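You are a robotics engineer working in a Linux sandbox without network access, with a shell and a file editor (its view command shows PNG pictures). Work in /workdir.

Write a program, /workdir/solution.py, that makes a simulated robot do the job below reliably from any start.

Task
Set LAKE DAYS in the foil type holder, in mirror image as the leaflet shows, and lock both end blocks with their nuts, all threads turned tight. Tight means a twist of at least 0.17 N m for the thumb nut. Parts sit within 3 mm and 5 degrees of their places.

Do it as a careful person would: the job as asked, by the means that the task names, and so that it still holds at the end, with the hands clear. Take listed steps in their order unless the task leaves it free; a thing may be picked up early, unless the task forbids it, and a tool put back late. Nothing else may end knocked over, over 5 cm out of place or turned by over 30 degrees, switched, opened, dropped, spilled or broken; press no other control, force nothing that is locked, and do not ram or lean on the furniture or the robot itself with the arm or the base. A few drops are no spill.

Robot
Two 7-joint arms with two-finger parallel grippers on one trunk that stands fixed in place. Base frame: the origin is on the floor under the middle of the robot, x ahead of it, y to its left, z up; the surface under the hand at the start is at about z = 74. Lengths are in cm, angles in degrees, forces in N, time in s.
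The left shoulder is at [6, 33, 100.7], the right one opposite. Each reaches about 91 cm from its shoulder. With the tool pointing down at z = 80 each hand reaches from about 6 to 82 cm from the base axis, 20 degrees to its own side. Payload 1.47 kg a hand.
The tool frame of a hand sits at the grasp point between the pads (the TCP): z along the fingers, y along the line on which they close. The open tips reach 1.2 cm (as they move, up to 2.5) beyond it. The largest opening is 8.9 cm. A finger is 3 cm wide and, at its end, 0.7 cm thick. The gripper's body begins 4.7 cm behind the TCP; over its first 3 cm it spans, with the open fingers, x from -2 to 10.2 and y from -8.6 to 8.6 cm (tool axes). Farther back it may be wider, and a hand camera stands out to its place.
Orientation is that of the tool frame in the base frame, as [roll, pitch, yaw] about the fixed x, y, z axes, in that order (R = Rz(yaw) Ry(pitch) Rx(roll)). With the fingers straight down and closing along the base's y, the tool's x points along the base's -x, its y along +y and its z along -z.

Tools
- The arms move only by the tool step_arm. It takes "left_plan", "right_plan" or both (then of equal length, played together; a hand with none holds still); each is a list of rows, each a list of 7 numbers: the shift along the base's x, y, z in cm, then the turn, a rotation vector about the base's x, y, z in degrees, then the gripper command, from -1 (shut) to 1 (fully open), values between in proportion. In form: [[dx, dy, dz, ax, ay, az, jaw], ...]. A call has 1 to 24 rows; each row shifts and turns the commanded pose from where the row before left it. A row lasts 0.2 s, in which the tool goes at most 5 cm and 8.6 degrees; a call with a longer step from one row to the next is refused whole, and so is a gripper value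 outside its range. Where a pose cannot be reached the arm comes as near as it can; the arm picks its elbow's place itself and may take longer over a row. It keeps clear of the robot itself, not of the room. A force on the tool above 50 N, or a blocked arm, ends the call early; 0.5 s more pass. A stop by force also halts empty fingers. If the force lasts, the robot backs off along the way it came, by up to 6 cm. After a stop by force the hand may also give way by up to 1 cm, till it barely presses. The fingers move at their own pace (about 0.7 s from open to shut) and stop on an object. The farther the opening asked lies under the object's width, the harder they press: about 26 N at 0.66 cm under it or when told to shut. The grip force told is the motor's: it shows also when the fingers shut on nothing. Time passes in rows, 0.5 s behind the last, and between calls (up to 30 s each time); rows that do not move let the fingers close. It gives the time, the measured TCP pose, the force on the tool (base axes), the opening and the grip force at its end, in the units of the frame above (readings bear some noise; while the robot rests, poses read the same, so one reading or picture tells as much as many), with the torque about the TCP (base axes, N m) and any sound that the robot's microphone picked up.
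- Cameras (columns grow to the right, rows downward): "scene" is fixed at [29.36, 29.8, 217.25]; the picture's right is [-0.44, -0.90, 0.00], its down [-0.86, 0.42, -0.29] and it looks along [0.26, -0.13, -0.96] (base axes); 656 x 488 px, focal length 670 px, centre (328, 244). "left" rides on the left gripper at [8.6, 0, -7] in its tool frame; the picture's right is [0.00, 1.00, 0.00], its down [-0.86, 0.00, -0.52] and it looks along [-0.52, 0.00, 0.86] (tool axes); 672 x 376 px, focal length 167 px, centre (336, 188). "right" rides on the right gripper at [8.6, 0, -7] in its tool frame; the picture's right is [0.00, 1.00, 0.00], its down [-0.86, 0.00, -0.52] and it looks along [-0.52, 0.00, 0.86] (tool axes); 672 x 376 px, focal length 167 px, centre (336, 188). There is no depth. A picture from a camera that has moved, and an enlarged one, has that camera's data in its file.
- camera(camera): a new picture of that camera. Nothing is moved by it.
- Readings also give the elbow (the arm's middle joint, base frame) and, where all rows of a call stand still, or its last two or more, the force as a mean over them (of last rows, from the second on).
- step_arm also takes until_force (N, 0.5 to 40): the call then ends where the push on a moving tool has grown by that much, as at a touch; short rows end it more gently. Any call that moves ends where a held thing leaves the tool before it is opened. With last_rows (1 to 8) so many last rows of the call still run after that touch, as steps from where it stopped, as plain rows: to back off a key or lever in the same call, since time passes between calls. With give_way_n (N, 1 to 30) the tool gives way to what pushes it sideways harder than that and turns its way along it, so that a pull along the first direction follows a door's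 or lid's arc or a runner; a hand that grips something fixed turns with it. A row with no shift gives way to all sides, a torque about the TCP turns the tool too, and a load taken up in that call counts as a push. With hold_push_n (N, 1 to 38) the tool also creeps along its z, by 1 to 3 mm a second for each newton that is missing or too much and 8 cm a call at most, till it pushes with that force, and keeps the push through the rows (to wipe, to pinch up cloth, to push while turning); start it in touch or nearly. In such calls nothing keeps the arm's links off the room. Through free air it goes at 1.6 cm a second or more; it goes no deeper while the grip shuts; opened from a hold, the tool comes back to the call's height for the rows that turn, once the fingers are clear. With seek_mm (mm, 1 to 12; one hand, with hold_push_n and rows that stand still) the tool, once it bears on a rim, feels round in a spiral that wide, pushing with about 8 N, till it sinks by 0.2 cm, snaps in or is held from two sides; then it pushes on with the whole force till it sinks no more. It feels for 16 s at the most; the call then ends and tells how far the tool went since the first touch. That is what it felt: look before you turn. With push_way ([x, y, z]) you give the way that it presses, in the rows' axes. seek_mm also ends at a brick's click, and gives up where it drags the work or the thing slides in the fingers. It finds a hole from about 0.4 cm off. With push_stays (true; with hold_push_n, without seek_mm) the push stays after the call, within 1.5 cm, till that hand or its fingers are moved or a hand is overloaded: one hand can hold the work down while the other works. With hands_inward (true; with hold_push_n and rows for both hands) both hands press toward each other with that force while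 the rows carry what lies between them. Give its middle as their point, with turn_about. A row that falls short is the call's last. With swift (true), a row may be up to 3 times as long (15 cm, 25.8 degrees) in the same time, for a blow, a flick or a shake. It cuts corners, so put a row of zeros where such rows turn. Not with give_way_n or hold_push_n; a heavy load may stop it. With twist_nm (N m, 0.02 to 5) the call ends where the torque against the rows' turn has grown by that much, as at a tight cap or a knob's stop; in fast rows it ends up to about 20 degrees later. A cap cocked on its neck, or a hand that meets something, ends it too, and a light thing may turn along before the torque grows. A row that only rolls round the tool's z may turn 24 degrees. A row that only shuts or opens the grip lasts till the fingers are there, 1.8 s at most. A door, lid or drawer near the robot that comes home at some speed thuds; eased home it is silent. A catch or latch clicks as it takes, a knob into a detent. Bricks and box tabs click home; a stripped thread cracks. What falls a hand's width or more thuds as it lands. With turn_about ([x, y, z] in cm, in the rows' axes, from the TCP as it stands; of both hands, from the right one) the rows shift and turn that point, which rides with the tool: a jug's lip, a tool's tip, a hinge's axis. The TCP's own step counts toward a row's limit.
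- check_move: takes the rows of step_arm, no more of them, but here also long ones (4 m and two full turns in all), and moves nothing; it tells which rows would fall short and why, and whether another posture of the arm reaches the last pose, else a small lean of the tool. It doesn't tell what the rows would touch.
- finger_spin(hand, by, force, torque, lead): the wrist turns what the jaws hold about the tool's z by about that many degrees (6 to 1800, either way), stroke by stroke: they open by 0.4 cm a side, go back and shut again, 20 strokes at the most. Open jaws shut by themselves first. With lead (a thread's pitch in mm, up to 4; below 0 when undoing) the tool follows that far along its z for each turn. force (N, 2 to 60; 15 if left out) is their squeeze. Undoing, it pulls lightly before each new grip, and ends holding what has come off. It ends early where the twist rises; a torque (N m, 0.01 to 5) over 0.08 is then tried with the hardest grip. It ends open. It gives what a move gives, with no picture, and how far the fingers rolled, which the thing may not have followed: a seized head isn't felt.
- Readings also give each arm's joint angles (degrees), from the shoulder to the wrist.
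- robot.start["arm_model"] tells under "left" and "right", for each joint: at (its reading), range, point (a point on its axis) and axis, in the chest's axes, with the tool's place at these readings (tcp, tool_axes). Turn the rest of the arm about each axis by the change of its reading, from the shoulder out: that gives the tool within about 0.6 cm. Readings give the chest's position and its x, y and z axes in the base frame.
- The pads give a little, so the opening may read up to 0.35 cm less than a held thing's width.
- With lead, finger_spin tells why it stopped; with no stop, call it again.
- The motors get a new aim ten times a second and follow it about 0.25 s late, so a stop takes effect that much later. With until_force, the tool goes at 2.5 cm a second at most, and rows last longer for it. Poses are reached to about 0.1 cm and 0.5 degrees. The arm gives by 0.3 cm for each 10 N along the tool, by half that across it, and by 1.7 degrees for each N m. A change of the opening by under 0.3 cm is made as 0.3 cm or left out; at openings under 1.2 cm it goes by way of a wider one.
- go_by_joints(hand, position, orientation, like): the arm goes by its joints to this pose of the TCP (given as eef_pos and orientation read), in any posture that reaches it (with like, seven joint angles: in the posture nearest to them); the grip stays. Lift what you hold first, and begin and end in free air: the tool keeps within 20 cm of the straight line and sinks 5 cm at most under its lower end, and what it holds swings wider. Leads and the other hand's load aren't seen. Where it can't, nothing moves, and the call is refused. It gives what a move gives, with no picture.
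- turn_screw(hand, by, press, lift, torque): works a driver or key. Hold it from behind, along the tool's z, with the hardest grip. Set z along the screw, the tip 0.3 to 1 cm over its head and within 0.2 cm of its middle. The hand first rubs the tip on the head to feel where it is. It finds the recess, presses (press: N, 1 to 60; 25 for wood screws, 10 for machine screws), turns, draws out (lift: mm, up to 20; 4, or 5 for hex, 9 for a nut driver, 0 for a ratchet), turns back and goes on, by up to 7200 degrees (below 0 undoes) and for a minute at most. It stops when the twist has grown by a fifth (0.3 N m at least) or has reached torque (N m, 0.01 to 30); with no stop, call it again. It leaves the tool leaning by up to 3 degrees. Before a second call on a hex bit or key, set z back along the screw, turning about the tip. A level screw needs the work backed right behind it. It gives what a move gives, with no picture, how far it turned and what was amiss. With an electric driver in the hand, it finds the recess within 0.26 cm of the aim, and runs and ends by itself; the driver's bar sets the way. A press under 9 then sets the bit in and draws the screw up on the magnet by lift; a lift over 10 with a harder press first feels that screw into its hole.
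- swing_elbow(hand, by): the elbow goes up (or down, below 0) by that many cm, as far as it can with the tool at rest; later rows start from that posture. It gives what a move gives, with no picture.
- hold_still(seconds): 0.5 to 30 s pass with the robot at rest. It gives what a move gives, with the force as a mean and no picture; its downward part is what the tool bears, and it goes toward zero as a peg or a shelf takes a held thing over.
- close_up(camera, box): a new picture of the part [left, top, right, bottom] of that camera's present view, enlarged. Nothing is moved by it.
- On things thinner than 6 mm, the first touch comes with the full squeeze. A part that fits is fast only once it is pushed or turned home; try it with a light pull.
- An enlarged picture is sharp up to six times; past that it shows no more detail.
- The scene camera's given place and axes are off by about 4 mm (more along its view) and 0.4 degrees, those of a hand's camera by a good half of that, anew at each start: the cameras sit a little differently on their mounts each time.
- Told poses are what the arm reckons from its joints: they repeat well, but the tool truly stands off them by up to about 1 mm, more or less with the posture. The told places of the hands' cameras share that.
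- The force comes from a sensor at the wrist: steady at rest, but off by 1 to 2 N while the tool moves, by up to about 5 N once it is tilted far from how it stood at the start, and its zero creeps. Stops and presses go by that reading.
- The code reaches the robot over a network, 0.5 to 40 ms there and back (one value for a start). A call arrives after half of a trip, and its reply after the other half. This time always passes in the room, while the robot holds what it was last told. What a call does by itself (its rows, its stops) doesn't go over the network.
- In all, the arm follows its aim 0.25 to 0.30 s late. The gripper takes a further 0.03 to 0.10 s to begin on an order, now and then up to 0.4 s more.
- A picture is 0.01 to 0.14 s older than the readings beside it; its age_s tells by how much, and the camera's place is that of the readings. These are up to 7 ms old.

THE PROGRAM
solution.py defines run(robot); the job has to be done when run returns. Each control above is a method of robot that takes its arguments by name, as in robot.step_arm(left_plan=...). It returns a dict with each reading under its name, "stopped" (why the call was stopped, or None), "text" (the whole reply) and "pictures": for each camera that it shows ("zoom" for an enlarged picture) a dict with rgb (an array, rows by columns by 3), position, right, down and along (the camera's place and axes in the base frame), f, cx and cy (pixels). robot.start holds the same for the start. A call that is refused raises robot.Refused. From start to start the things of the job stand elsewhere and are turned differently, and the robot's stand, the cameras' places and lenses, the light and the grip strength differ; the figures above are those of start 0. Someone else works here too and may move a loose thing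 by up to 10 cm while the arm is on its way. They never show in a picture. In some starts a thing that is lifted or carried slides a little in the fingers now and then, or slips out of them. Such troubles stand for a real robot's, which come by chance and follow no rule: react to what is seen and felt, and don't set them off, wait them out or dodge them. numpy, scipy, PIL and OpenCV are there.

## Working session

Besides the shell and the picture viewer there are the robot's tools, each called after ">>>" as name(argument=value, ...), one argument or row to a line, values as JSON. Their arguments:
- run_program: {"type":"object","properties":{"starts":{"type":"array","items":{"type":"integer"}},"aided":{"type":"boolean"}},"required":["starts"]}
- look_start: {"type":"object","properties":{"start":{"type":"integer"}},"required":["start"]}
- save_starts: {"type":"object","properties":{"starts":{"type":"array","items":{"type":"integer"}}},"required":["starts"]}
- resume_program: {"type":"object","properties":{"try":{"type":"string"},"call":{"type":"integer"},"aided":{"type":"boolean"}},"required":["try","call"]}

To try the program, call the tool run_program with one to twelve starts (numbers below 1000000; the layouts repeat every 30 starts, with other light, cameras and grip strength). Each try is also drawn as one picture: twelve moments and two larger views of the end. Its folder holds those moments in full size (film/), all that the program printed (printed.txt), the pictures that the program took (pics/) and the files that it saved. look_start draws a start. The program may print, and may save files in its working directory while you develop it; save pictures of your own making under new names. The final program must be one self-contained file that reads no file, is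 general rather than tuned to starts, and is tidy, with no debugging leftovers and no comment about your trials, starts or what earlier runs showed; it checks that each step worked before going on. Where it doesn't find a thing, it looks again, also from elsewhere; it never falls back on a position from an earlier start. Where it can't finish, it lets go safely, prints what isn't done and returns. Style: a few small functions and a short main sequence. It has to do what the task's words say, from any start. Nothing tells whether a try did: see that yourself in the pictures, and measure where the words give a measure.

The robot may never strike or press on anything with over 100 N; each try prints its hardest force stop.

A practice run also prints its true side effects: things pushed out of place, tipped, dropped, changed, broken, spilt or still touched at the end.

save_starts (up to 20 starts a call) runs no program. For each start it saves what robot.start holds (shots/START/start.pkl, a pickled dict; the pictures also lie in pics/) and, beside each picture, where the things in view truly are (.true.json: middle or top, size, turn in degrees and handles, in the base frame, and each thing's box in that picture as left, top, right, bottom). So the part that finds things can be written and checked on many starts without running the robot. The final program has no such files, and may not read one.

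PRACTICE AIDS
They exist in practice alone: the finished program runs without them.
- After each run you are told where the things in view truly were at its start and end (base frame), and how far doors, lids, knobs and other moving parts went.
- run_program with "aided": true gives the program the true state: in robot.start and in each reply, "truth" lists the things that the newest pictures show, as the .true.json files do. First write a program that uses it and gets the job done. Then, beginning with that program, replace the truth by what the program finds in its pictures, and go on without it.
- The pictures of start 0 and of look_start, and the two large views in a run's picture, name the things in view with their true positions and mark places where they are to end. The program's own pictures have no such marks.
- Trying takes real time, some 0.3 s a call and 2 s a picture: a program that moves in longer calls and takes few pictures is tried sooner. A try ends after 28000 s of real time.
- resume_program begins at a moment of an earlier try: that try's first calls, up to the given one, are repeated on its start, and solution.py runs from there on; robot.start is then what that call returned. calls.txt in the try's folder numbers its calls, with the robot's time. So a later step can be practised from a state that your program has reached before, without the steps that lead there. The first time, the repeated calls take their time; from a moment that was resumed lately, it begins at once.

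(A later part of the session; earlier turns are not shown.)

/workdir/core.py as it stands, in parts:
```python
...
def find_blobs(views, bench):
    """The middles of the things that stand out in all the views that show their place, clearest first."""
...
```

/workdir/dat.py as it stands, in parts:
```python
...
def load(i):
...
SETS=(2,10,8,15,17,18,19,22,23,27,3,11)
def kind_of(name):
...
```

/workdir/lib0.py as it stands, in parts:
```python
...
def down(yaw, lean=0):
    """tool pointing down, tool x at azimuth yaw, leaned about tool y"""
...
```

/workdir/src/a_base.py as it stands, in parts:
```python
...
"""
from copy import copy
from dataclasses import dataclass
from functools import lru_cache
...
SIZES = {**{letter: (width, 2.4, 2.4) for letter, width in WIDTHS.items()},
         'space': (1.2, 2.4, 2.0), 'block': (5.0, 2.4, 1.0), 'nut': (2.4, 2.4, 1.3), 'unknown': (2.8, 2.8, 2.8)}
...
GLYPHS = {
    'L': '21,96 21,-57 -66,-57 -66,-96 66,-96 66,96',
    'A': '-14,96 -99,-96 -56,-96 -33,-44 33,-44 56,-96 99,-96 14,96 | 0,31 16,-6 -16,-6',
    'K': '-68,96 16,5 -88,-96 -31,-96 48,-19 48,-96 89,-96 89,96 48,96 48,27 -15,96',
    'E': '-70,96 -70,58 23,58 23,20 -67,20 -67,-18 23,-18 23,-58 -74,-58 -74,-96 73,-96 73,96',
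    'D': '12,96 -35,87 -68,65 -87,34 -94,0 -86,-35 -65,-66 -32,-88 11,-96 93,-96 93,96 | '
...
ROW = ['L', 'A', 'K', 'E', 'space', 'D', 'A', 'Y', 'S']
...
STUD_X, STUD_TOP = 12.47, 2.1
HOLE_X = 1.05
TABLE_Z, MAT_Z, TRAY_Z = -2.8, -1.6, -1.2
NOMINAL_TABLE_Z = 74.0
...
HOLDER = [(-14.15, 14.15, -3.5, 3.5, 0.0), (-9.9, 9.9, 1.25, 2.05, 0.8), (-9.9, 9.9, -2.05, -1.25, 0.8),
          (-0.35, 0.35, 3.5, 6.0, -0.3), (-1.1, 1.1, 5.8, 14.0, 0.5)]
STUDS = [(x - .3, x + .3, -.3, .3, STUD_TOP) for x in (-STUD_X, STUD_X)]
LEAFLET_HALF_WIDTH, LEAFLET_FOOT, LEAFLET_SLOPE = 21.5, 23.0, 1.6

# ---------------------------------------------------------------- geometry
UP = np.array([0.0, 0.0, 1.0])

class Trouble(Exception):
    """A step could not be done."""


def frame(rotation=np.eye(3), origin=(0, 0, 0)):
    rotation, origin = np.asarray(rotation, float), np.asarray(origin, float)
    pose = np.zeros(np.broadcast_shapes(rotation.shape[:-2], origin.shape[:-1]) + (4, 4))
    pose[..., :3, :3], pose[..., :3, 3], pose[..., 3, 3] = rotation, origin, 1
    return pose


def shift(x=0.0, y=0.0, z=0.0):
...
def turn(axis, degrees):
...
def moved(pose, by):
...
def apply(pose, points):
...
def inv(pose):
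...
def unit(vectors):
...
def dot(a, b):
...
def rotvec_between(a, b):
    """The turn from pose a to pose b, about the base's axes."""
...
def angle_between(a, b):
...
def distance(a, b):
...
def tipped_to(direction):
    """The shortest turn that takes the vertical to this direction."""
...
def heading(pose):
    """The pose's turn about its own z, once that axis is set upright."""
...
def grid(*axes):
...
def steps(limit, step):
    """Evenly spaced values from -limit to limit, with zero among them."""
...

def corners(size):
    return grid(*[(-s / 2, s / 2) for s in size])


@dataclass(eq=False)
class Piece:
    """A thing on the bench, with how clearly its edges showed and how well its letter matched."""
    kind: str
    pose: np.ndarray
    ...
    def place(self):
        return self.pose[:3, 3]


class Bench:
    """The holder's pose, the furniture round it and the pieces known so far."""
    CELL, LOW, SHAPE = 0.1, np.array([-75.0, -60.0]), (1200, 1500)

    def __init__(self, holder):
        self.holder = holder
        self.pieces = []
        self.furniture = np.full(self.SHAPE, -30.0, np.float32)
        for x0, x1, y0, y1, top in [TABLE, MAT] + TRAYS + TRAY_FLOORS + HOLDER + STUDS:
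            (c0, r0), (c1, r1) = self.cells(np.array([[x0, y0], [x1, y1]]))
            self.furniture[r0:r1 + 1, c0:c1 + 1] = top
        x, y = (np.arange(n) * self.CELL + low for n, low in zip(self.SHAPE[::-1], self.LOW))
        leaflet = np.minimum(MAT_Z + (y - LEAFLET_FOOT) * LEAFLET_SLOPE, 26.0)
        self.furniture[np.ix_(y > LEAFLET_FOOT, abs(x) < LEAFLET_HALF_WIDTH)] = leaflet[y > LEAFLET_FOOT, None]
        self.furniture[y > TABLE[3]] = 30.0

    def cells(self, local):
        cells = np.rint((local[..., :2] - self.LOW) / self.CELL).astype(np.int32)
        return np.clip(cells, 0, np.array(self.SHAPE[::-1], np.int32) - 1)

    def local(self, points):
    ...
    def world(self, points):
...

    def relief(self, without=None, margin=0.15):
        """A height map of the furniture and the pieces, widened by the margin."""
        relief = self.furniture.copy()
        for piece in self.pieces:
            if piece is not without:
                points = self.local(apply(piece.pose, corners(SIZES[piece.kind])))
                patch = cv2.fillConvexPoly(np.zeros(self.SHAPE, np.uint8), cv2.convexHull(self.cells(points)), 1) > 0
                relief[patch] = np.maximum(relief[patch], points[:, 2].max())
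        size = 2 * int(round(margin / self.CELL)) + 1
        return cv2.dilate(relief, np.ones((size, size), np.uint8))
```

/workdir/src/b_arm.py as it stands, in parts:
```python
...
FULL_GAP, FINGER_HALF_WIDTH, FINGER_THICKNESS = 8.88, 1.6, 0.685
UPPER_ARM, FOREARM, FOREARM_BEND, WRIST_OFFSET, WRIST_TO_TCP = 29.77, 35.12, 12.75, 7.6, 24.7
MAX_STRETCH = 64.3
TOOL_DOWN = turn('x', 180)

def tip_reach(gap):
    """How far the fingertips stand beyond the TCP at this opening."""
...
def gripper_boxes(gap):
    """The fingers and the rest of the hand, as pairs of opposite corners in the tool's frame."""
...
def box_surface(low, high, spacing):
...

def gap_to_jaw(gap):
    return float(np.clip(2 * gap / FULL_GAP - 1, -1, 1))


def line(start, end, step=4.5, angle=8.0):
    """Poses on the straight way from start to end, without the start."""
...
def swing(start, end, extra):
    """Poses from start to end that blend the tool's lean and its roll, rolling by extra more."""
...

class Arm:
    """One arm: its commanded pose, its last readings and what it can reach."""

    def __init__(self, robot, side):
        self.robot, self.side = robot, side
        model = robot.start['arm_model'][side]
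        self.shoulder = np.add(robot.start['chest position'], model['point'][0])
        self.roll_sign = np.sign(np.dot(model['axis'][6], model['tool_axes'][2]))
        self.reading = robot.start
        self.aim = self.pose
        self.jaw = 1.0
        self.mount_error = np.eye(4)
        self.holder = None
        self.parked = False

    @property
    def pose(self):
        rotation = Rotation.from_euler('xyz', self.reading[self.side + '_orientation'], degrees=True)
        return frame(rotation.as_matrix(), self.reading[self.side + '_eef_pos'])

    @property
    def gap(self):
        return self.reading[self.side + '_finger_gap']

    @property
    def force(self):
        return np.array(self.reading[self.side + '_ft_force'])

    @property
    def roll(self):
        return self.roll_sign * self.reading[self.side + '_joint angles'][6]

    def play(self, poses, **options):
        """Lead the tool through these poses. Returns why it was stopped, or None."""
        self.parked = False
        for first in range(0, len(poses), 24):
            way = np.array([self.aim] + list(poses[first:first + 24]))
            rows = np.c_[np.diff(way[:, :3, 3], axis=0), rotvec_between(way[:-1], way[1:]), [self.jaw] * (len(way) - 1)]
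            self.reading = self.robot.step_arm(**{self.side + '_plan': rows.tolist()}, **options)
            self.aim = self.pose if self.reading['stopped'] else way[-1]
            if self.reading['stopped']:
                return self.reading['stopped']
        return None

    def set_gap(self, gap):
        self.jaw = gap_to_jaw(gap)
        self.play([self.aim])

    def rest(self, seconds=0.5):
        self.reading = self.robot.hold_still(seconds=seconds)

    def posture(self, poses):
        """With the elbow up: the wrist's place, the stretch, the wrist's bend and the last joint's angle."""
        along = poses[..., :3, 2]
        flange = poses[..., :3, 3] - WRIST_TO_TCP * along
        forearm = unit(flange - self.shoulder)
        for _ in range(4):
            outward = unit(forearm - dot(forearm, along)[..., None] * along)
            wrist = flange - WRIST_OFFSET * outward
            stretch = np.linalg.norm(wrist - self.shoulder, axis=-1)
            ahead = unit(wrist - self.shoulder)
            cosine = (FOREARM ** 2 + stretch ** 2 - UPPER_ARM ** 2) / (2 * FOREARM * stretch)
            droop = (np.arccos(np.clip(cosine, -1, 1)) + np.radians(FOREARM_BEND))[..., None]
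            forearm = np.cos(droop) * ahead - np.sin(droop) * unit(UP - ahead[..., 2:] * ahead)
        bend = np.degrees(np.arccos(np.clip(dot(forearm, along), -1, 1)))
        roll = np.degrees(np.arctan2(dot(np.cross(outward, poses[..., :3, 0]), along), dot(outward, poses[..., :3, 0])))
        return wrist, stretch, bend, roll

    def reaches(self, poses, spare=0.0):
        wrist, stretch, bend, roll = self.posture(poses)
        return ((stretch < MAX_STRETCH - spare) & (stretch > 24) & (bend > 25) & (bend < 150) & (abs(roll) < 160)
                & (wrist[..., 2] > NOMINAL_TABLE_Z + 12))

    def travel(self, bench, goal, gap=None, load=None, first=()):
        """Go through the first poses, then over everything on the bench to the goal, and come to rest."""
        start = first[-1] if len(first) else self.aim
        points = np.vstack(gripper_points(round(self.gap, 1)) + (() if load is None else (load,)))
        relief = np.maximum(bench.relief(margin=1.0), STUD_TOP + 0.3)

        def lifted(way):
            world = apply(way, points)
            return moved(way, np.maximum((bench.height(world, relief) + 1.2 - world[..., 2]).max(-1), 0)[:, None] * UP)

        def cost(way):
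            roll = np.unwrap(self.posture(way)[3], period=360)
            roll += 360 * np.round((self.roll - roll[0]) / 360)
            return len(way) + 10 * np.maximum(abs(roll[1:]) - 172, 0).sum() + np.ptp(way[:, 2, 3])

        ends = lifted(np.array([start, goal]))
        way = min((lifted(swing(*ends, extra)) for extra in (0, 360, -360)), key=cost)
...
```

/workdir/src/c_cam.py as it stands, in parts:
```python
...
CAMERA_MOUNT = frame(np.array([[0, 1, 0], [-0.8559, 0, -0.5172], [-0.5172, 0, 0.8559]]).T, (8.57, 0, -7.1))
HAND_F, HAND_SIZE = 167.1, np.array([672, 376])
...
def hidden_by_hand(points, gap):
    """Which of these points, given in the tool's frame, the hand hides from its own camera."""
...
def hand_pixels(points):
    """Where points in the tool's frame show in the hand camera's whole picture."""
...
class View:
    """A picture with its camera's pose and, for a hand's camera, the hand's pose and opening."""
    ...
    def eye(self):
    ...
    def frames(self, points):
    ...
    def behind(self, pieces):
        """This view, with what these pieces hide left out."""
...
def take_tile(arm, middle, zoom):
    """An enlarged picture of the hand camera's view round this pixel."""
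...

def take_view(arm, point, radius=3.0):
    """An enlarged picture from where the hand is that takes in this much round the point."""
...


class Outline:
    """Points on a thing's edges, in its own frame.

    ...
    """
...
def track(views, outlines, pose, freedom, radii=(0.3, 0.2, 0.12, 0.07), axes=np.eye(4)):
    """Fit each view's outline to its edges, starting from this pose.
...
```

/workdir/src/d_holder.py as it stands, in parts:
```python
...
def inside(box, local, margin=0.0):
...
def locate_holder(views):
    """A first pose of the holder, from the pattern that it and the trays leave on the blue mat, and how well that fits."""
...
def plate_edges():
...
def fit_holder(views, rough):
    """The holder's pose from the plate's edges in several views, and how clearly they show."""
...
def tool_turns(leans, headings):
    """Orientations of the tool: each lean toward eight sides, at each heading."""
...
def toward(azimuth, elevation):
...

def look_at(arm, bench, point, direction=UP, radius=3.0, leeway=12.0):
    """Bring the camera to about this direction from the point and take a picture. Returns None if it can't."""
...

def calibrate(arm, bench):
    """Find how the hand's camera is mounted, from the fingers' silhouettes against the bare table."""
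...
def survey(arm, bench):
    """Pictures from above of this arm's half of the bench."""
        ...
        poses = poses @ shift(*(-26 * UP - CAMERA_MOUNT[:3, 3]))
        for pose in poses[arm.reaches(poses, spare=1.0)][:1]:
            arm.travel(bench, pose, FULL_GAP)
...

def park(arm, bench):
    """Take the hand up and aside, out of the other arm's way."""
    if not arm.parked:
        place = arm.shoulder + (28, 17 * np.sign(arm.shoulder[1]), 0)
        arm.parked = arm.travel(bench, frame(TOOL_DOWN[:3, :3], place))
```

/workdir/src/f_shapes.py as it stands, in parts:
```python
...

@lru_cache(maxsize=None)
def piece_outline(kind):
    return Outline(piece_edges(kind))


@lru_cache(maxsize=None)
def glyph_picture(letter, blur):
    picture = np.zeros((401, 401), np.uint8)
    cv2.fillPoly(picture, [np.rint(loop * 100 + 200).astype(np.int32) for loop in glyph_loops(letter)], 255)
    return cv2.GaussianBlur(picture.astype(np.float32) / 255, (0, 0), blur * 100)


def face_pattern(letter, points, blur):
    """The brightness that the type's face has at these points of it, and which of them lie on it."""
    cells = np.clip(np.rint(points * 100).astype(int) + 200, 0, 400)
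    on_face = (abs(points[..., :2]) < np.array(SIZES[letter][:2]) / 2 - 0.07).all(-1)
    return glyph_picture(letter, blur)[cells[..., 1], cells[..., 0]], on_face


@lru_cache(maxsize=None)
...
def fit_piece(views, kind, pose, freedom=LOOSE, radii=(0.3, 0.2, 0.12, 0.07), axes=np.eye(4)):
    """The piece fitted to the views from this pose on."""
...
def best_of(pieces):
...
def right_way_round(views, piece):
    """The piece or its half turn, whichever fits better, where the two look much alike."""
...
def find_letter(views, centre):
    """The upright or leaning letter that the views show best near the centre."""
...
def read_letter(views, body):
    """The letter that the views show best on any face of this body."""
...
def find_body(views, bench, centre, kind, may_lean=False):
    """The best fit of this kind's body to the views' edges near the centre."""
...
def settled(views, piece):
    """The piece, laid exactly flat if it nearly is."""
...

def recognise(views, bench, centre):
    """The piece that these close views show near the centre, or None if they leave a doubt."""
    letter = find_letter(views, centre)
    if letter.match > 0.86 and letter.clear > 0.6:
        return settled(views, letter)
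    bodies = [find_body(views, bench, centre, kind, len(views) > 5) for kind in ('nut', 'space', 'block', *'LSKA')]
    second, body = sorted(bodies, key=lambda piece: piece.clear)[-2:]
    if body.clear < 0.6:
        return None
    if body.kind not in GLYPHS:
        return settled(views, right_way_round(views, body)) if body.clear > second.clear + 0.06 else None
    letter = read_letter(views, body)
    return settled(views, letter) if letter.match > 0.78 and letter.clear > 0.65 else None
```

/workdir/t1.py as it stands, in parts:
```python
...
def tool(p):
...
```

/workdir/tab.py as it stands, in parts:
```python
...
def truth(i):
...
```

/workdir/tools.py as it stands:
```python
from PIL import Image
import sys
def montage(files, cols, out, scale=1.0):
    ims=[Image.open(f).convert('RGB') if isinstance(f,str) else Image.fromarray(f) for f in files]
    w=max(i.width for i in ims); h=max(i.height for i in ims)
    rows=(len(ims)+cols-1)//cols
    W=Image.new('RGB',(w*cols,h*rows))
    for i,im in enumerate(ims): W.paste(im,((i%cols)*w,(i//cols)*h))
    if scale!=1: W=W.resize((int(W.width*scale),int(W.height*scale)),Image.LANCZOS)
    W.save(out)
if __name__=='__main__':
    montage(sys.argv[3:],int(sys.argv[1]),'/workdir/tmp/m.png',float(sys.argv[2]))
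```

```bash
cd /workdir
python3 - <<'E'
s=open('src/a_base.py').read()
s=s.replace('''def corners(size):
    return grid(*[(-s / 2, s / 2) for s in size])
''','''def corners(size):
    return grid(*[(-s / 2, s / 2) for s in size])


def lean(tool):
    """How far the tool points off straight down."""
    return np.degrees(np.arccos(np.clip(-tool[..., 2, 2], -1, 1)))
''')
s=s.replace('''        return self.pose[:3, 3]


class Bench:
    """The holder's pose, the furniture round it and the pieces known so far."""''','''        return self.pose[:3, 3]

    @property
    def corners(self):
        return apply(self.pose, corners(SIZES[self.kind]))


class Bench:
    """The holder's pose, the furniture round it, the pieces that are set and the loose ones known so far."""''')
s=s.replace('''        self.pieces = []
''','''        self.row, self.loose = [], []
''')
s=s.replace('''    def cells(self, local):''','''    def others(self, piece=None):
        return [other for other in self.row + self.loose if other is not piece]

    def cells(self, local):''')
s=s.replace('''        for piece in self.pieces:
            if piece is not without:
                points = self.local(apply(piece.pose, corners(SIZES[piece.kind])))
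                patch = cv2.fillConvexPoly(np.zeros(self.SHAPE, np.uint8), cv2.convexHull(self.cells(points)), 1) > 0
                relief[patch] = np.maximum(relief[patch], points[:, 2].max())
''','''        for piece in self.others(without):
            points = self.local(piece.corners)
            patch = cv2.fillConvexPoly(np.zeros(self.SHAPE, np.uint8), cv2.convexHull(self.cells(points)), 1) > 0
            relief[patch] = np.maximum(relief[patch], points[:, 2].max())
''')
s=s.replace('''    def relief(self, without=None, margin=0.15):''','''    def clearance(self, points, relief):
        return (points[..., 2] - self.height(points, relief)).min(-1)

    def relief(self, without=None, margin=0.2):''')
open('src/a_base.py','w').write(s)

s=open('src/b_arm.py').read()
s=s[:s.index('@lru_cache(maxsize=None)\ndef gripper_points')]+'''@lru_cache(maxsize=None)
def hand_points(gap):
    """Points on the hand and its camera, without the fingers."""
    camera = np.array([[(7.4, -1.4, -9.8), (10.2, 1.4, -6.5)], [(9.5, -1.4, -9.8), (10.9, 1.4, -8.0)]])
    points = np.vstack([box_surface(*box, 2.0) for box in np.vstack([gripper_boxes(gap)[1], camera])])
    return points[(points[:, 2] > -12.1) | (points[:, 2] < -29) | (abs(points[:, 0]) > 3.7)]


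@lru_cache(maxsize=None)
def finger_points(narrowest, widest):
    """Points on the fingers' rounded ends, all the way between two openings."""
    rim = [(0, 0), (0.55, 0), (1.1, 0), (1.45, 0.15), (1.6, 0.5), (1.6, 1.3), (1.6, 2.2)]
    across = np.linspace(narrowest / 2 + 0.05, widest / 2 + FINGER_THICKNESS, 3)
    points = [(x, y, -back) for x, back in rim for y in across] + [(x, widest / 2 + 1.3, -0.85) for x in (0, 1.1)]
    points = np.array(points) + tip_reach(narrowest) * UP
    return np.unique((points * grid((1, -1), (1, -1), [1])[:, None]).reshape(-1, 3), axis=0)


'''+s[s.index('def gap_to_jaw'):]
s=s[:s.index('class Arm:')]+'''class Arm:
    """One arm: its commanded pose, its last readings, what it holds and what it can reach."""

    def __init__(self, robot, side):
        self.robot, self.side = robot, side
        model = robot.start['arm_model'][side]
        self.shoulder = np.add(robot.start['chest position'], model['point'][0])
        self.roll_sign = np.sign(np.dot(model['axis'][6], model['tool_axes'][2]))
        self.reading = robot.start
        self.aim = self.pose
        self.opening = FULL_GAP
        self.held = None
        self.mount_error = np.eye(4)
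        self.out_of_reach = []
        self.parked = False

    @property
    def pose(self):
        rotation = Rotation.from_euler('xyz', self.reading[self.side + '_orientation'], degrees=True)
        return frame(rotation.as_matrix(), self.reading[self.side + '_eef_pos'])

    @property
    def gap(self):
        return self.reading[self.side + '_finger_gap']

    @property
    def joints(self):
        return np.array(self.reading[self.side + '_joint angles'])

    @property
    def roll(self):
        return self.roll_sign * self.joints[6]

    def call(self, control, **arguments):
        """Use one of the robot's controls for this hand, and go on from where it leaves the tool."""
        self.reading = getattr(self.robot, control)(hand=self.side, **arguments)
        self.aim = self.pose

    def play(self, poses, **options):
        """Lead the tool through these poses. Returns why it was stopped, or None."""
        self.parked = False
        for first in range(0, len(poses), 24):
            way = np.array([self.aim] + list(poses[first:first + 24]))
            jaws = [gap_to_jaw(self.opening)] * (len(way) - 1)
            rows = np.c_[np.diff(way[:, :3, 3], axis=0), rotvec_between(way[:-1], way[1:]), jaws]
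            self.reading = self.robot.step_arm(**{self.side + '_plan': rows.tolist()}, **options)
            is_short = distance(self.pose, way[-1]) > 1.0 or angle_between(self.pose, way[-1]) > 5
            stopped = self.reading['stopped'] or (FELL_SHORT if is_short else None)
            self.aim = self.pose if stopped else way[-1]
            if stopped:
                return stopped
        return None

    def go(self, goal, step=1.5, **options):
        """Go straight to the goal and come to rest. Returns why it was stopped, or None."""
        stopped = self.play(line(self.aim, goal, step) + [goal], **options)
        self.aim = self.pose
        return stopped

    def set_gap(self, opening):
        self.opening = opening
        self.play([self.aim])

    def posture(self, poses):
        """With the elbow up: the wrist's place, the stretch, the wrist's bend and the last joint's angle."""
        along = poses[..., :3, 2]
        flange = poses[..., :3, 3] - WRIST_TO_TCP * along
        forearm = unit(flange - self.shoulder)
        for _ in range(4):
            outward = unit(forearm - dot(forearm, along)[..., None] * along)
            wrist = flange - WRIST_OFFSET * outward
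            stretch = np.linalg.norm(wrist - self.shoulder, axis=-1)
            ahead = unit(wrist - self.shoulder)
            cosine = (FOREARM ** 2 + stretch ** 2 - UPPER_ARM ** 2) / (2 * FOREARM * stretch)
            droop = (np.arccos(np.clip(cosine, -1, 1)) + np.radians(FOREARM_BEND))[..., None]
            forearm = np.cos(droop) * ahead - np.sin(droop) * unit(UP - ahead[..., 2:] * ahead)
        bend = np.degrees(np.arccos(np.clip(dot(forearm, along), -1, 1)))
        roll = np.degrees(np.arctan2(dot(np.cross(outward, poses[..., :3, 0]), along), dot(outward, poses[..., :3, 0])))
        return wrist, stretch, bend, roll

    def strain(self, poses, spare=1.0):
        """How awkward these poses are for the arm; infinite where it can't take them."""
        wrist, stretch, bend, roll = self.posture(poses)
        able = ((stretch < MAX_STRETCH - spare) & (stretch > 24) & (bend > 25) & (bend < 150) & (abs(roll) < MAX_ROLL)
                & (wrist[..., 2] > NOMINAL_TABLE_Z + 12))
        for failed in self.out_of_reach:
            able &= (distance(poses, failed) > 8) | (angle_between(poses, failed) > 20)
        return np.where(able, (roll / 110) ** 2 + ((stretch - 45) / 20) ** 2 + ((bend - 85) / 50) ** 2, np.inf)

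    def travel(self, bench, goal, opening=None):
        """Go over everything on the bench to the goal and come to rest. Tells whether the tool got there."""
        self.opening = self.opening if opening is None else opening
        gaps = sorted(round(gap, 1) for gap in (self.gap, self.opening))
        points = np.vstack([finger_points(*gaps), hand_points(gaps[1])] + ([self.held.corners] if self.held else []))
        relief = np.maximum(bench.relief(margin=1.0), STUD_TOP + 0.3)

        def lifted(way):
            return moved(way, np.maximum(1.2 - bench.clearance(apply(way, points), relief), 0)[:, None] * UP)

        def cost(way):
            roll = np.unwrap(self.posture(way)[3], period=360)
            roll += 360 * np.round((self.roll - roll[0]) / 360)
            return len(way) + 10 * np.maximum(abs(roll[1:]) - 172, 0).sum() + np.ptp(way[:, 2, 3])

        ends = lifted(np.array([self.aim, goal]))
        way = [self.aim, *min((lifted(swing(*ends, extra)) for extra in (0, 360, -360)), key=cost)]
        rows = [pose for start, end in zip(way, way[1:]) for pose in line(start, end, 4.9, 8.5)]
        stopped = self.play(rows + line(way[-1], goal, 2.0) + [goal] * 2)
        self.aim = self.pose
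        if stopped == FELL_SHORT:
            self.out_of_reach.append(goal)
        return not stopped


'''
s=s.replace("MAX_STRETCH = 64.3\n","MAX_STRETCH, MAX_ROLL = 64.3, 145\nFELL_SHORT = 'the arm fell short'\n")
open('src/b_arm.py','w').write(s)

s=open('src/c_cam.py').read()
old=s[s.index('def take_view('):s.index('class Outline:')]
s=s.replace(old,'''def take_view(arm, points):
    """An enlarged picture, from where the hand is, that takes in these points."""
    pixels = hand_pixels(apply(inv(arm.pose), points))
    low, high = pixels.min(0), pixels.max(0)
    return take_tile(arm, (low + high) / 2, float(np.clip((HAND_SIZE / (high - low + 10)).min(), 1.5, 6)))


''')
open('src/c_cam.py','w').write(s)

s=open('src/d_holder.py').read()
s=s[:s.index('def look_at(')]+'''def look_at(arm, bench, points, direction=UP, leeway=12.0):
    """Bring the camera to about this direction from the points and take a picture of them. Returns None if it can't."""
    middle = points.mean(0)
    ways = (tipped_to(direction) @ tool_turns((leeway / 2, leeway), [0]) @ TOOL_DOWN)[:, :3, 2]
    ways = ways[ways[:, 2] > 0.4]
    eyes = middle + (np.array([1.0, 1.3])[:, None, None] * np.maximum(17.0, 15.0 / ways[:, 2:]) * ways).reshape(-1, 3)
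    poses = shift(*eyes.T)[:, None] @ tool_turns((15, 30), steps(165, 15)) @ shift(*-CAMERA_MOUNT[:3, 3])
    poses = poses[np.isfinite(arm.strain(poses, spare=0.5))]
    around = apply(inv(poses), points)
    pixels = hand_pixels(around)
    poses = poses[((pixels > (110, 4)) & (pixels < (562, 280))).all((1, 2)) & ~hidden_by_hand(around, FULL_GAP).any(1)]
    sight = apply(poses, CAMERA_MOUNT[None, :3, 3])[:, 0] - middle
    off = np.degrees(np.arccos(np.clip(unit(sight) @ direction, -1, 1)))
    effort = np.maximum(abs(arm.posture(poses)[3] - arm.roll) / 8, distance(arm.aim, poses) / 4.2)
    poses = poses[np.argsort(effort + 6 * off / leeway + lean(poses) / 6 + np.linalg.norm(sight, axis=-1))[:600]]
    hand = np.vstack([finger_points(FULL_GAP, FULL_GAP), hand_points(FULL_GAP)])
    poses = poses[bench.clearance(apply(poses, hand), bench.relief(margin=1.0)) > 3.2]
    for _ in range(2):
        for pose in poses[np.isfinite(arm.strain(poses, spare=0.5))][:1]:
            if arm.travel(bench, pose, FULL_GAP):
                return take_view(arm, points)
    return None


'''+s[s.index('def calibrate('):s.index('def park(')].replace("poses[arm.reaches(poses, spare=1.0)]","poses[np.isfinite(arm.strain(poses))]")+'''def park(arm, bench):
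    """Take the hand up and aside, out of the other arm's way, and give the arm an easy posture."""
    if arm.parked:
        return
    side = np.sign(arm.shoulder[1])
    place = arm.shoulder + (28, 17 * side, 0)
    arrived = arm.travel(bench, frame(TOOL_DOWN[:3, :3], place))
    if not arrived:
        arm.go(moved(arm.aim, max(place[2] - arm.aim[2, 3], 0) * UP), 4.0)
    if not arrived or abs(arm.joints[[0, 2]]).max() > 45:
        with suppress(arm.robot.Refused):
            arm.call('go_by_joints', position=place.tolist(), orientation=[180, 0, 0], like=[0, -30, 0, 137, 0, 72, 0])
    arm.parked = True


def call_up(arm, arms, bench):
    """Make room for this arm to work."""
    for other in arms:
        if other is not arm:
            park(other, bench)
    return arm


def nearest_arm(arms, bench, point):
    return call_up(min(arms, key=lambda arm: np.linalg.norm(arm.shoulder - point)), arms, bench)


'''
open('src/d_holder.py','w').write(s)
s=open('src/a_base.py').read()
s=s.replace("from copy import copy\n","from collections import Counter\nfrom contextlib import suppress\nfrom copy import copy\n")
s=s.replace("LEAFLET_HALF_WIDTH, LEAFLET_FOOT, LEAFLET_SLOPE = 21.5, 23.0, 1.6\n","LEAFLET_HALF_WIDTH, LEAFLET_FOOT, LEAFLET_SLOPE = 21.5, 23.0, 1.6\n")
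open('src/a_base.py','w').write(s)

s=open('src/f_shapes.py').read()
s=s[:s.index('def recognise(')]+'''def recognise(views, bench, centre):
    """The piece that these close views show near the centre; its kind is 'unknown' if they leave a doubt."""
    letter = find_letter(views, centre)
    if letter.match > 0.86 and letter.clear > 0.6:
        return settled(views, letter)
    bodies = [find_body(views, bench, centre, kind) for kind in ('nut', 'space', 'block', *'LSKA')]
    if len(views) == 4 and best_of(bodies).clear < 0.6:
        bodies += [find_body(views, bench, centre, kind, may_lean=True) for kind in ('space', 'block', *'LK')]
    body = best_of(bodies)
    if body.clear > 0.6 and body.kind in GLYPHS:
        letter = read_letter(views, body)
        if letter.match > 0.78 and letter.clear > 0.65:
            return settled(views, letter)
    elif body.clear > max(0.6, 0.06 + max(other.clear for other in bodies if other.kind != body.kind)):
        return settled(views, right_way_round(views, body))
    return Piece('unknown', body.pose, body.clear)


'''
open('src/f_shapes.py','w').write(s)
E
cat > src/g_stock.py <<'E'
# ---------------------------------------------------------------- keeping track of the pieces

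def job_steps():
    """The pieces in the leaflet's order, each with its pose in the holder's frame."""
    def end(pose):
        return [('block', pose @ shift(STUD_X - HOLE_X, 0, 0.5)), ('nut', pose @ shift(STUD_X, 0, 1.65))]

    types, right_face = [], 8.87
    for kind in ROW:
        width, _, height = SIZES[kind]
        types.append((kind, shift(right_face - width / 2, 0, height / 2)))
        right_face -= width + 0.02
    return end(np.eye(4)) + types + end(turn('z', 180))


STEPS = job_steps()
SIDE_VIEWS = toward(np.array([180, 90, 270, 0, 135, 225, 45, 315]), 45)


def missing(bench):
    """The kinds of which the job needs more than are known."""
    return Counter(kind for kind, _ in STEPS) - Counter(piece.kind for piece in bench.others())


def on_plate(bench, piece):
    return inside(HOLDER[0], bench.local(piece.place), 0.5)


def covers(piece, point):
    beyond = abs(apply(inv(piece.pose), np.r_[point[:2], piece.place[2]][None])[0]) - np.array(SIZES[piece.kind]) / 2
    return piece.kind != 'unknown' and np.linalg.norm(beyond.clip(0)) < 0.6


def inspect(arms, bench, centre):
    """Look at a place from above and from its sides till it is plain what lies there, and note that piece."""
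    arm = nearest_arm(arms, bench, centre)
    views, piece = [], None
    for direction in [UP, *SIDE_VIEWS]:
        view = look_at(arm, bench, centre + corners((5.5, 5.5, 3.0)), direction)
        if view is not None:
            views.append(view.behind(other for other in bench.others() if other.kind != 'unknown'))
        if view is not None and len(views) > 1:
            piece = recognise(views, bench, centre)
            if piece.kind != 'unknown' or piece.clear < 0.4 or len(views) == 6:
                break
    if piece is not None and piece.clear > 0.4 and not any(covers(other, piece.place) for other in bench.others()):
        bench.loose.append(piece)


def take_stock(arms, bench, views):
    """Make a new list of the loose pieces from pictures of the whole bench, with a closer look where needed."""
    earlier = [piece for piece in bench.loose if piece.kind != 'unknown']
    bench.loose = [piece for piece in earlier if on_plate(bench, piece)]
    doubtful = []
    for centre, strength in find_blobs(views, bench):
        if any(covers(piece, centre) for piece in bench.others()):
            continue
        above = sorted((view for view in views if view.frames(centre + corners((2.5, 2.5, 2))).all()),
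                       key=lambda view: -unit(view.eye - centre)[2])[:3]
        letter = find_letter(above, centre) if len(above) > 1 else None
        same = [piece for piece in earlier if covers(piece, centre)]
        if letter and letter.match > 0.88 and not any(covers(piece, letter.place) for piece in bench.others()):
            bench.loose.append(settled(above, letter))
        elif same and strength > 0.6:
            bench.loose.append(same[0])
        else:
            doubtful.append((centre, strength))
    for centre, strength in doubtful:
        if (strength > 0.7 or missing(bench)) and not any(covers(piece, centre) for piece in bench.others()):
            inspect(arms, bench, centre)


def survey_bench(arms, bench):
    return [view for arm in arms for view in survey(call_up(arm, arms, bench), bench)]


def get_bearings(robot, arms):
    """Find the holder, learn how the hands' cameras sit and find the loose pieces."""
    pictures = robot.start['pictures']
    rough, _ = locate_holder([View(pictures['scene'])] + [View(pictures[arm.side], np.eye(4), arm.gap) for arm in arms])
    bench = Bench(rough)
    views = []
    for arm in arms:
        park(arm, bench)
    for arm in arms:
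        calibrate(call_up(arm, arms, bench), bench)
        views += survey(arm, bench)
    for _ in range(3):
        bench.holder, clear = fit_holder(views, bench.holder)
        if clear > 0.5:
            take_stock(arms, bench, views)
            return bench
        bench.holder, _ = locate_holder(views + [View(robot.camera(camera='scene')['pictures']['scene'])])
        views = survey_bench(arms, bench)
    raise Trouble('the holder is not to be seen')


def check_row(arm, bench):
    """Look at the holder from above. Pieces from the first misplaced one on count as loose again."""
    view = look_at(arm, bench, bench.world(corners((29.5, 7.5, 2.6)) + 1.3 * UP), leeway=16)
    if view is None:
        raise Trouble('the holder is out of sight')
    holder = track([view.behind(bench.others())], [Outline(plate_edges(), 0.25)], bench.holder, (0.3, 0.3, 0.3, 0, 0, 0.5))
    drift = holder @ inv(bench.holder)
    row, bench.row = bench.row, []
    is_good = True
    for piece, (kind, goal) in zip(row, STEPS):
        others = [Piece(other.kind, drift @ other.pose) for other in row if other is not piece]
        seen = fit_piece([view.behind(others)], kind, drift @ piece.pose, (0.3, 0.2, 0, 0, 0, 0 if kind == 'nut' else 3))
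        seen.pose = inv(drift) @ seen.pose
        is_there = seen.match > 0.8 if kind in GLYPHS else seen.clear > 0.35
        is_good = is_good and is_there and distance(seen.pose, bench.holder @ goal) < (0.3 if kind == 'nut' else 0.2)
        note('row', kind, bench.local(seen.place) - goal[:3, 3], heading(inv(bench.holder @ goal) @ seen.pose), seen.clear, seen.match)
        if is_there:
            (bench.row if is_good else bench.loose).append(seen)
    return is_good


E
cat > src/h_plan.py <<'E'
# ---------------------------------------------------------------- choosing grasps

SIDE_PLAY = 0.4
SQUEEZE = 0.7
MOVE_COST = 6.0


def held_width(kind, tool):
    """The opening at which the fingers meet a piece, given the tool's pose in the piece's frame."""
    return float(SIZES[kind][abs(tool[:3, 1]).argmax()])


def pad_share(kind, tool, offsets):
    """The share of the gripped face that lies under the pad, for each lateral offset and depth of the fingertips."""
    width, depth, height = SIZES[kind]
    half = np.array([0.5 if kind == 'nut' else min(width / 2, 2.0), depth / 2, height / 2])
    half[abs(tool[:3, 1]).argmax()] = 0
    x, _, z = (grid(*[steps(extent, 0.1) for extent in half]) @ tool[:3, :3]).T
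    across, along = abs(x - offsets[:, :1]) - (FINGER_HALF_WIDTH - 0.5), z - (offsets[:, 2:] - 0.5)
    return (np.hypot(across.clip(0), along.clip(0)) < 0.5).mean(1)


@lru_cache(maxsize=None)
def grasps(kind):
    """Tool poses in a piece's frame, by turn and by offset, and how weak the hold of each is."""
    sides = range(0, 360, 180 if kind in ('nut', 'block') else 90)
    turns = (turn('z', sides)[:, None] @ turn('y', np.arange(0, 360, 7.5)) @ TOOL_DOWN).reshape(-1, 4, 4)
    offsets = grid(steps(1.4, 0.2), [0], np.arange(-0.4, 1.0, 0.15))
    tools = np.array([tool @ shift(*(offsets - tip_reach(held_width(kind, tool)) * UP).T) for tool in turns])
    shares = np.array([pad_share(kind, tool, offsets) for tool in turns])
    return tools, np.where(shares > 0.22, 1 / np.maximum(shares, 0.22) + 0.3 * abs(offsets[:, 0]), np.inf)


def symmetries(kind):
    """The turns that leave a piece as it was."""
    about_z = {'nut': range(0, 360, 15), 'space': (0, 180)}.get(kind, (0,))
    return (turn('z', about_z)[:, None] @ turn('x', (0,) if kind in GLYPHS else (0, 180))).reshape(-1, 4, 4)


def grasp_costs(arms, bench, piece, poses, steepest):
    """The cost of each grasp, by arm, pose of the piece, turn and offset; infinite where it can't be made."""
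    tools, _ = grasps(piece.kind)
    relief = bench.relief(without=piece)
    middles = poses[:, None] @ tools[:, tools.shape[1] // 2 + 4]
    strains = np.array([np.maximum(arm.strain(middles, 1.5), arm.strain(moved(middles, 7 * UP), 0.7)) for arm in arms])
    able = np.isfinite(strains).any(0) & (lean(middles) < steepest) & (abs(middles[..., 2, 1]) < 0.5)
    costs = np.full((len(arms), len(poses)) + tools.shape[:2], np.inf, np.float32)
    for n, k in zip(*np.nonzero(able)):
        width = held_width(piece.kind, tools[k, 0])
        if bench.clearance(apply(middles[n, k], hand_points(width + 2 * SIDE_PLAY)), relief) > 1.3:
            room = bench.clearance(apply(poses[n] @ tools[k], finger_points(width, width + 2 * SIDE_PLAY)), relief)
            cost = (lean(middles[n, k]) / (steepest / 2)) ** 2 + 8 * middles[n, k, 2, 1] ** 2 + 0.15 / room.clip(0.01)
            costs[:, n, k] = strains[:, n, k, None] + np.where(room > 0.16, cost, np.inf)
    return costs


def free_spots(bench, piece=None):
    """Places on the bare table, between the robot and the mat, with room round them."""
    relief = bench.relief(without=piece, margin=6.0)
    table = bench.holder[2, 3] + TABLE_Z
    spots = []
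    for y, x in product((0, -12, 12, -24, 24), (42, 39, 36, 33)):
        spot = np.array([x, y, table])
        if abs(bench.height(spot, relief) - table) < 0.1 and not any(y == other[1] for other in spots):
            spots.append(spot)
    return np.array(spots[:3])


def resting_poses(bench, piece):
    """Poses in which the piece can be let go on the table; a nut also settles from a tilt."""
    faces = {'nut': turn('y', (0, 22.5, -22.5)), 'block': turn('x', (0, 90, -90))}.get(
        piece.kind, np.concatenate([turn('x', (0, 90, -90)), turn('y', (90, -90))]))
    faces = moved(faces, (abs(faces[:, 2, :3]) @ SIZES[piece.kind])[:, None] * UP / 2)
    turned = (turn('z', np.arange(0, 360, 30))[:, None] @ faces).reshape(-1, 4, 4)
    return moved(turned, free_spots(bench, piece).reshape(-1, 1, 3)).reshape(-1, 4, 4)


def plan_move(arms, bench, piece, goal):
    """The next move of a piece on its way to the goal, or just out of the way if that is None.

    Returns the arm, the tool's pose in the piece's frame, the piece's pose before and after, and whether that is the goal.
    """
    tools, weakness = grasps(piece.kind)
    starts = piece.pose @ symmetries(piece.kind)
    picks = grasp_costs(arms, bench, piece, starts, 62)
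    ends, puts = np.zeros((0, 4, 4)), picks[:, :0]
    if goal is not None:
        ends = goal @ symmetries(piece.kind)
        puts = grasp_costs(arms, bench, piece, ends, 20)
    goals = len(ends)
    if not goals or np.isinf(picks.min(1) + weakness + puts.min(1)).all():
        rests = resting_poses(bench, piece)
        takes = grasp_costs(arms, bench, piece, rests, 62)
        takes += 10 * (1 - abs(rests[:, 2, :3]).max(1))[:, None, None]
        onward = np.full(len(rests), np.inf if goals else 0.0)
        for _ in range(3):
            holding = np.concatenate([puts, takes + onward[:, None, None]], 1).min(1, keepdims=True, initial=np.inf)
            onward = np.minimum(onward, MOVE_COST + (takes + holding + weakness).min((0, 2, 3)))
        ends, puts = np.concatenate([ends, rests]), np.concatenate([puts, takes + onward[:, None, None]], 1)
    totals = picks.min(1) + weakness + puts.min(1, initial=np.inf)
    if np.isinf(totals).all():
        raise Trouble(f'no grasp is free for {name_of(piece.kind)}')
    a, k, m = np.unravel_index(totals.argmin(), totals.shape)
    end = puts[a, :, k, m].argmin()
    return arms[a], tools[k, m], starts[picks[a, :, k, m].argmin()], ends[end], end < goals


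E
python3 - <<'E'
s=open('/workdir/src/a_base.py').read()
s=s.replace('''class Trouble(Exception):
    """A step could not be done."""
''','''class Trouble(Exception):
    """A step could not be done."""


def name_of(kind):
    return {'space': 'the word space', 'block': 'an end block', 'nut': 'a thumb nut'}.get(kind, f'the type {kind}')


def note(*values):
    print(*[np.round(v, 2) if isinstance(v, (float, np.ndarray, np.floating)) else v for v in values])
''')
open('/workdir/src/a_base.py','w').write(s)
E
./mk.sh tmp/main_data.py
cat > tmp/t_plan.py <<'E'
from dat import *
import sys, pickle
class R: pass
def arms_of(i):
    r=R(); r.start=pickle.load(open(f'shots/{i}/start.pkl','rb')); return [Arm(r,s) for s in ('left','right')]
for i in SETS[int(sys.argv[1])::2]:
    D=load(i); b=Bench(D['holders']['right']); arms=arms_of(i); seen=set()
    for t in D['truth']:
        k=kind_of(t['name'])
        if not k: continue
        c=np.array(t['centre'])
        if not t['tilt']: p=Piece(k,shift(*c)@turn('z',t['yaw']))
        else:
            V=[view(D,p) for p in D['log'] if p['tag']==(t['name'],tuple(t['centre']))]
            if len(V)<2: continue
            p=recognise(V,b,c)
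            if p.kind!=k: continue
        b.loose.append(p)
    out=[]; t0=time.time()
    for kind,goal in STEPS:
        cand=[p for p in b.loose if p.kind==kind]
        if not cand: out.append(kind+':none'); continue
        p=max(cand,key=lambda p:b.local(p.place)[0]); s=kind+':'
        for m in range(5):
            try: arm,tool,start,end,done=plan_move(arms,b,p,b.holder@goal)
            except Trouble as e: s+='FAIL'; break
            w=grasps(kind)[1][np.isclose(grasps(kind)[0],tool).all((2,3))][0]
            s+=f'{arm.side[0]}{lean(start@tool):.0f}/{lean(end@tool):.0f}w{w:.1f} '
            p.pose=end
            if done: break
        b.loose.remove(p); p.pose=b.holder@goal; b.row.append(p); out.append(s)
    print(i,'%.0fs'%(time.time()-t0),'| '.join(out),flush=True)
E
(python3 tmp/t_plan.py 0 > tmp/o0 2>&1 & python3 tmp/t_plan.py 1 > tmp/o1 2>&1; wait); cat tmp/o0 tmp/o1
```

```text
2 7s block:r0/0w2.0 | nut:l32/15w2.4 | L:l8/8w2.2 | A:r29/8w2.8 | K:l0/0w2.9 | E:r0/0w2.8 | space:l0/0w3.3 | D:l0/0w2.6 | A:none| Y:r8/8w2.2 | S:r15/15w1.6 l0/0w2.8 | block:l0/0w2.0 | nut:r0/0w1.6 
8 2s block:r0/0w2.0 | nut:l38/8w1.6 | L:l0/0w2.3 | A:l29/0w2.6 | K:l0/0w2.9 | E:r0/0w2.8 | space:l0/0w3.3 | D:l0/0w2.6 | A:l0/0w2.6 | Y:r0/0w2.7 | S:r0/0w2.8 | block:l0/0w2.0 | nut:l0/0w1.4 
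17 15s block:FAIL| nut:r15/15w1.9 | L:l15/15w1.6 r0/0w2.3 | A:r0/0w2.6 | K:l15/15w3.0 | E:r23/23w1.6 r0/0w2.8 | space:FAIL| D:r0/0w2.6 | A:l0/0w2.6 | Y:r0/0w2.7 | S:l52/38w2.1 l0/0w2.8 | block:FAIL| nut:l0/0w1.4 
19 10s block:r0/0w2.0 | nut:r8/7w1.8 | L:l0/0w2.3 | A:l0/0w2.6 | K:l0/0w2.9 | E:r0/0w2.8 | space:r0/0w3.3 | D:l0/0w2.6 | A:l15/15w1.7 r37/53w2.1 r0/0w2.6 | Y:r0/0w2.7 | S:r0/0w2.8 | block:l0/0w2.0 | nut:l0/0w1.4 
23 2s block:r0/0w2.0 | nut:l15/15w1.8 | L:l0/0w2.1 | A:r0/0w2.6 | K:l0/0w2.9 | E:r0/0w2.8 | space:r0/0w3.5 | D:l0/0w2.6 | A:r20/0w2.6 | Y:r7/8w2.7 | S:l0/0w2.8 | block:l0/0w2.0 | nut:l8/8w1.6 
3 14s block:r0/0w2.0 | nut:r0/0w1.4 | L:l8/8w2.2 | A:l52/38w2.0 r0/0w2.6 | K:l8/8w1.4 r37/53w2.1 r0/0w2.9 | E:l0/0w2.8 | space:r0/0w3.5 | D:r0/0w2.6 | A:l0/0w2.6 | Y:r0/0w2.7 | S:r0/0w2.8 | block:l0/0w2.0 | nut:r0/0w2.3 
10 9s block:r0/0w2.0 | nut:r0/0w1.4 | L:r0/0w2.1 | A:l52/38w2.0 r0/0w2.6 | K:l0/0w2.9 | E:r0/0w2.8 | space:l0/0w3.3 | D:l0/0w2.6 | A:l0/0w2.6 | Y:l0/0w2.7 | S:r0/0w2.8 | block:l0/0w2.0 | nut:r38/30w1.4 l23/0w1.4 
15 7s block:r0/0w2.0 | nut:r8/7w1.7 | L:l8/8w1.4 r0/0w2.3 | A:r8/8w2.6 | K:l8/8w3.3 | E:r0/0w2.8 | space:r0/0w3.5 | D:r0/0w2.6 | A:l0/0w2.6 | Y:r19/0w2.7 | S:r0/0w2.8 | block:l0/0w2.0 | nut:l8/8w1.7 
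18 7s block:r0/0w2.0 | nut:r0/0w1.6 | L:l0/0w2.3 | A:r0/0w2.6 | K:l8/8w2.7 | E:none| space:l0/0w2.2 | D:l0/0w2.6 | A:l15/15w1.5 r37/53w2.4 r0/0w2.6 | Y:r0/0w2.7 | S:l0/0w2.8 | block:l0/0w2.0 | nut:l37/0w1.5 
22 6s block:r0/0w2.0 | nut:r0/0w1.4 | L:r0/0w2.3 | A:r0/0w2.6 | K:none| E:r0/0w1.9 | space:r0/0w3.5 | D:l15/15w1.5 l0/0w2.6 | A:l0/0w2.6 | Y:r0/0w2.7 | S:r0/0w2.8 | block:l0/0w2.0 | nut:r0/0w1.4 
27 10s block:FAIL| nut:r0/0w1.4 | L:l0/0w2.1 | A:r0/0w2.6 | K:l0/0w2.9 | E:r8/8w3.1 | space:r0/0w3.5 | D:r32/8w2.8 | A:l0/0w3.3 | Y:l0/0w2.7 | S:r0/0w1.5 r52/38w2.5 l0/0w2.8 | block:FAIL| nut:l0/0w1.4 
11 19s block:FAIL| nut:r0/0w1.4 | L:r52/38w2.4 r0/0w2.3 | A:r52/38w2.4 r0/0w2.6 | K:l8/8w2.9 | E:r0/0w2.8 | space:r0/0w3.5 | D:l15/15w1.5 r52/38w2.4 l0/0w2.6 | A:l0/0w2.6 | Y:r0/0w2.7 | S:r8/8w3.1 | block:FAIL| nut:l0/0w1.5 
```

```bash
cd /workdir && cat > tmp/t_x.py <<'E'
from dat import *
from tab import truth
for i in range(30):
    T=truth(i); T=T if isinstance(T,list) else list(T.values())
    print(i,[(t['centre'],round(np.hypot(t['centre'][0]-6,abs(t['centre'][1])-33),1)) for t in T if t['name']=='end block'], [(t['name'][:8],t['centre'],round(np.hypot(t['centre'][0]-6,abs(t['centre'][1])-33),1)) for t in T if t['name'] not in('end block','type holder') and np.hypot(t['centre'][0]-6,abs(t['centre'][1])-33)>78])
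D=load(17); print([t for t in D['truth'] if 'space' in t['name']], D['holders']['right'])
print([ (D['holders']['right'][2,3].round(2),D['holders']['left'][2,3].round(2)) for D in map(load,SETS)])
E
python3 tmp/t_x.py
```

```text
0 [([77.5, -23.4, 76.5], np.float64(72.1)), ([77.5, 42.6, 76.5], np.float64(72.1))] [('thumb nu', [82.2, 49.7, 75.8], np.float64(78.0))]
1 [([77.5, -28.4, 76.5], np.float64(71.6)), ([77.5, 37.6, 76.5], np.float64(71.6))] []
2 [([72.5, -38.4, 76.5], np.float64(66.7)), ([72.5, 27.6, 76.5], np.float64(66.7))] []
3 [([72.5, -38.4, 76.5], np.float64(66.7)), ([72.5, 27.6, 76.5], np.float64(66.7))] []
4 [([72.5, -33.4, 76.5], np.float64(66.5)), ([72.5, 32.6, 76.5], np.float64(66.5))] []
5 [([72.5, -38.4, 76.5], np.float64(66.7)), ([72.5, 27.6, 76.5], np.float64(66.7))] [('thumb nu', [77.3, -1.0, 75.8], np.float64(78.2))]
6 [([72.5, -28.4, 76.5], np.float64(66.7)), ([72.5, 37.6, 76.5], np.float64(66.7))] []
7 [([72.5, -43.4, 76.5], np.float64(67.3)), ([72.5, 22.6, 76.5], np.float64(67.3))] []
8 [([72.5, -33.4, 76.5], np.float64(66.5)), ([72.5, 32.6, 76.5], np.float64(66.5))] []
9 [([72.5, -33.4, 76.5], np.float64(66.5)), ([72.5, 32.6, 76.5], np.float64(66.5))] []
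10 [([72.5, -33.4, 76.5], np.float64(66.5)), ([72.5, 32.6, 76.5], np.float64(66.5))] []
11 [([77.5, -33.4, 76.5], np.float64(71.5)), ([77.5, 32.6, 76.5], np.float64(71.5))] []
12 [([72.5, -33.4, 76.5], np.float64(66.5)), ([72.5, 32.6, 76.5], np.float64(66.5))] []
13 [([72.5, -28.4, 76.5], np.float64(66.7)), ([72.5, 37.6, 76.5], np.float64(66.7))] []
14 [([72.5, -28.4, 76.5], np.float64(66.7)), ([72.5, 37.6, 76.5], np.float64(66.7))] []
15 [([72.5, -43.4, 76.5], np.float64(67.3)), ([72.5, 22.6, 76.5], np.float64(67.3))] []
16 [([72.5, -43.4, 76.5], np.float64(67.3)), ([72.5, 22.6, 76.5], np.float64(67.3))] [('letter k', [78.2, -2.2, 76.4], np.float64(78.5))]
17 [([77.5, -38.4, 76.5], np.float64(71.7)), ([77.5, 27.6, 76.5], np.float64(71.7))] []
18 [([72.5, -28.4, 76.5], np.float64(66.7)), ([72.5, 37.6, 76.5], np.float64(66.7))] []
19 [([72.5, -33.4, 76.5], np.float64(66.5)), ([72.5, 32.6, 76.5], np.float64(66.5))] []
20 [([72.5, -38.4, 76.5], np.float64(66.7)), ([72.5, 27.6, 76.5], np.float64(66.7))] []
21 [([72.5, -33.4, 76.5], np.float64(66.5)), ([72.5, 32.6, 76.5], np.float64(66.5))] []
22 [([72.5, -43.4, 76.5], np.float64(67.3)), ([72.5, 22.6, 76.5], np.float64(67.3))] []
23 [([72.5, -33.4, 76.5], np.float64(66.5)), ([72.5, 32.6, 76.5], np.float64(66.5))] []
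24 [([72.5, -33.4, 76.5], np.float64(66.5)), ([72.5, 32.6, 76.5], np.float64(66.5))] []
25 [([72.5, -33.4, 76.5], np.float64(66.5)), ([72.5, 32.6, 76.5], np.float64(66.5))] []
26 [([72.5, -28.4, 76.5], np.float64(66.7)), ([72.5, 37.6, 76.5], np.float64(66.7))] []
27 [([77.5, -28.4, 76.5], np.float64(71.6)), ([77.5, 37.6, 76.5], np.float64(71.6))] []
28 [([77.5, -38.4, 76.5], np.float64(71.7)), ([77.5, 27.6, 76.5], np.float64(71.7))] []
29 [([72.5, -43.4, 76.5], np.float64(67.3)), ([72.5, 22.6, 76.5], np.float64(67.3))] []
[{'name': 'word space', 'centre': [52.4, -31.0, 74.6], 'size': [1.2, 2.4, 2.0], 'yaw': 4.0, 'tilt': 90, 'foot_top_z': [74.0, 75.2]}] [[ 0.    1.    0.   65.01]
 [-1.    0.    0.   -6.53]
 [ 0.    0.    1.   76.83]
 [ 0.    0.    0.    1.  ]]
[(np.float64(76.75), np.float64(76.62)), (np.float64(76.69), np.float64(76.6)), (np.float64(76.79), np.float64(76.69)), (np.float64(76.79), np.float64(76.66)), (np.float64(76.83), np.float64(76.67)), (np.float64(76.81), np.float64(76.64)), (np.float64(76.85), np.float64(76.75)), (np.float64(76.77), np.float64(76.82)), (np.float64(76.74), np.float64(76.8)), (np.float64(76.74), np.float64(76.85)), (np.float64(76.73), np.float64(76.68)), (np.float64(76.77), np.float64(76.69))]
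```

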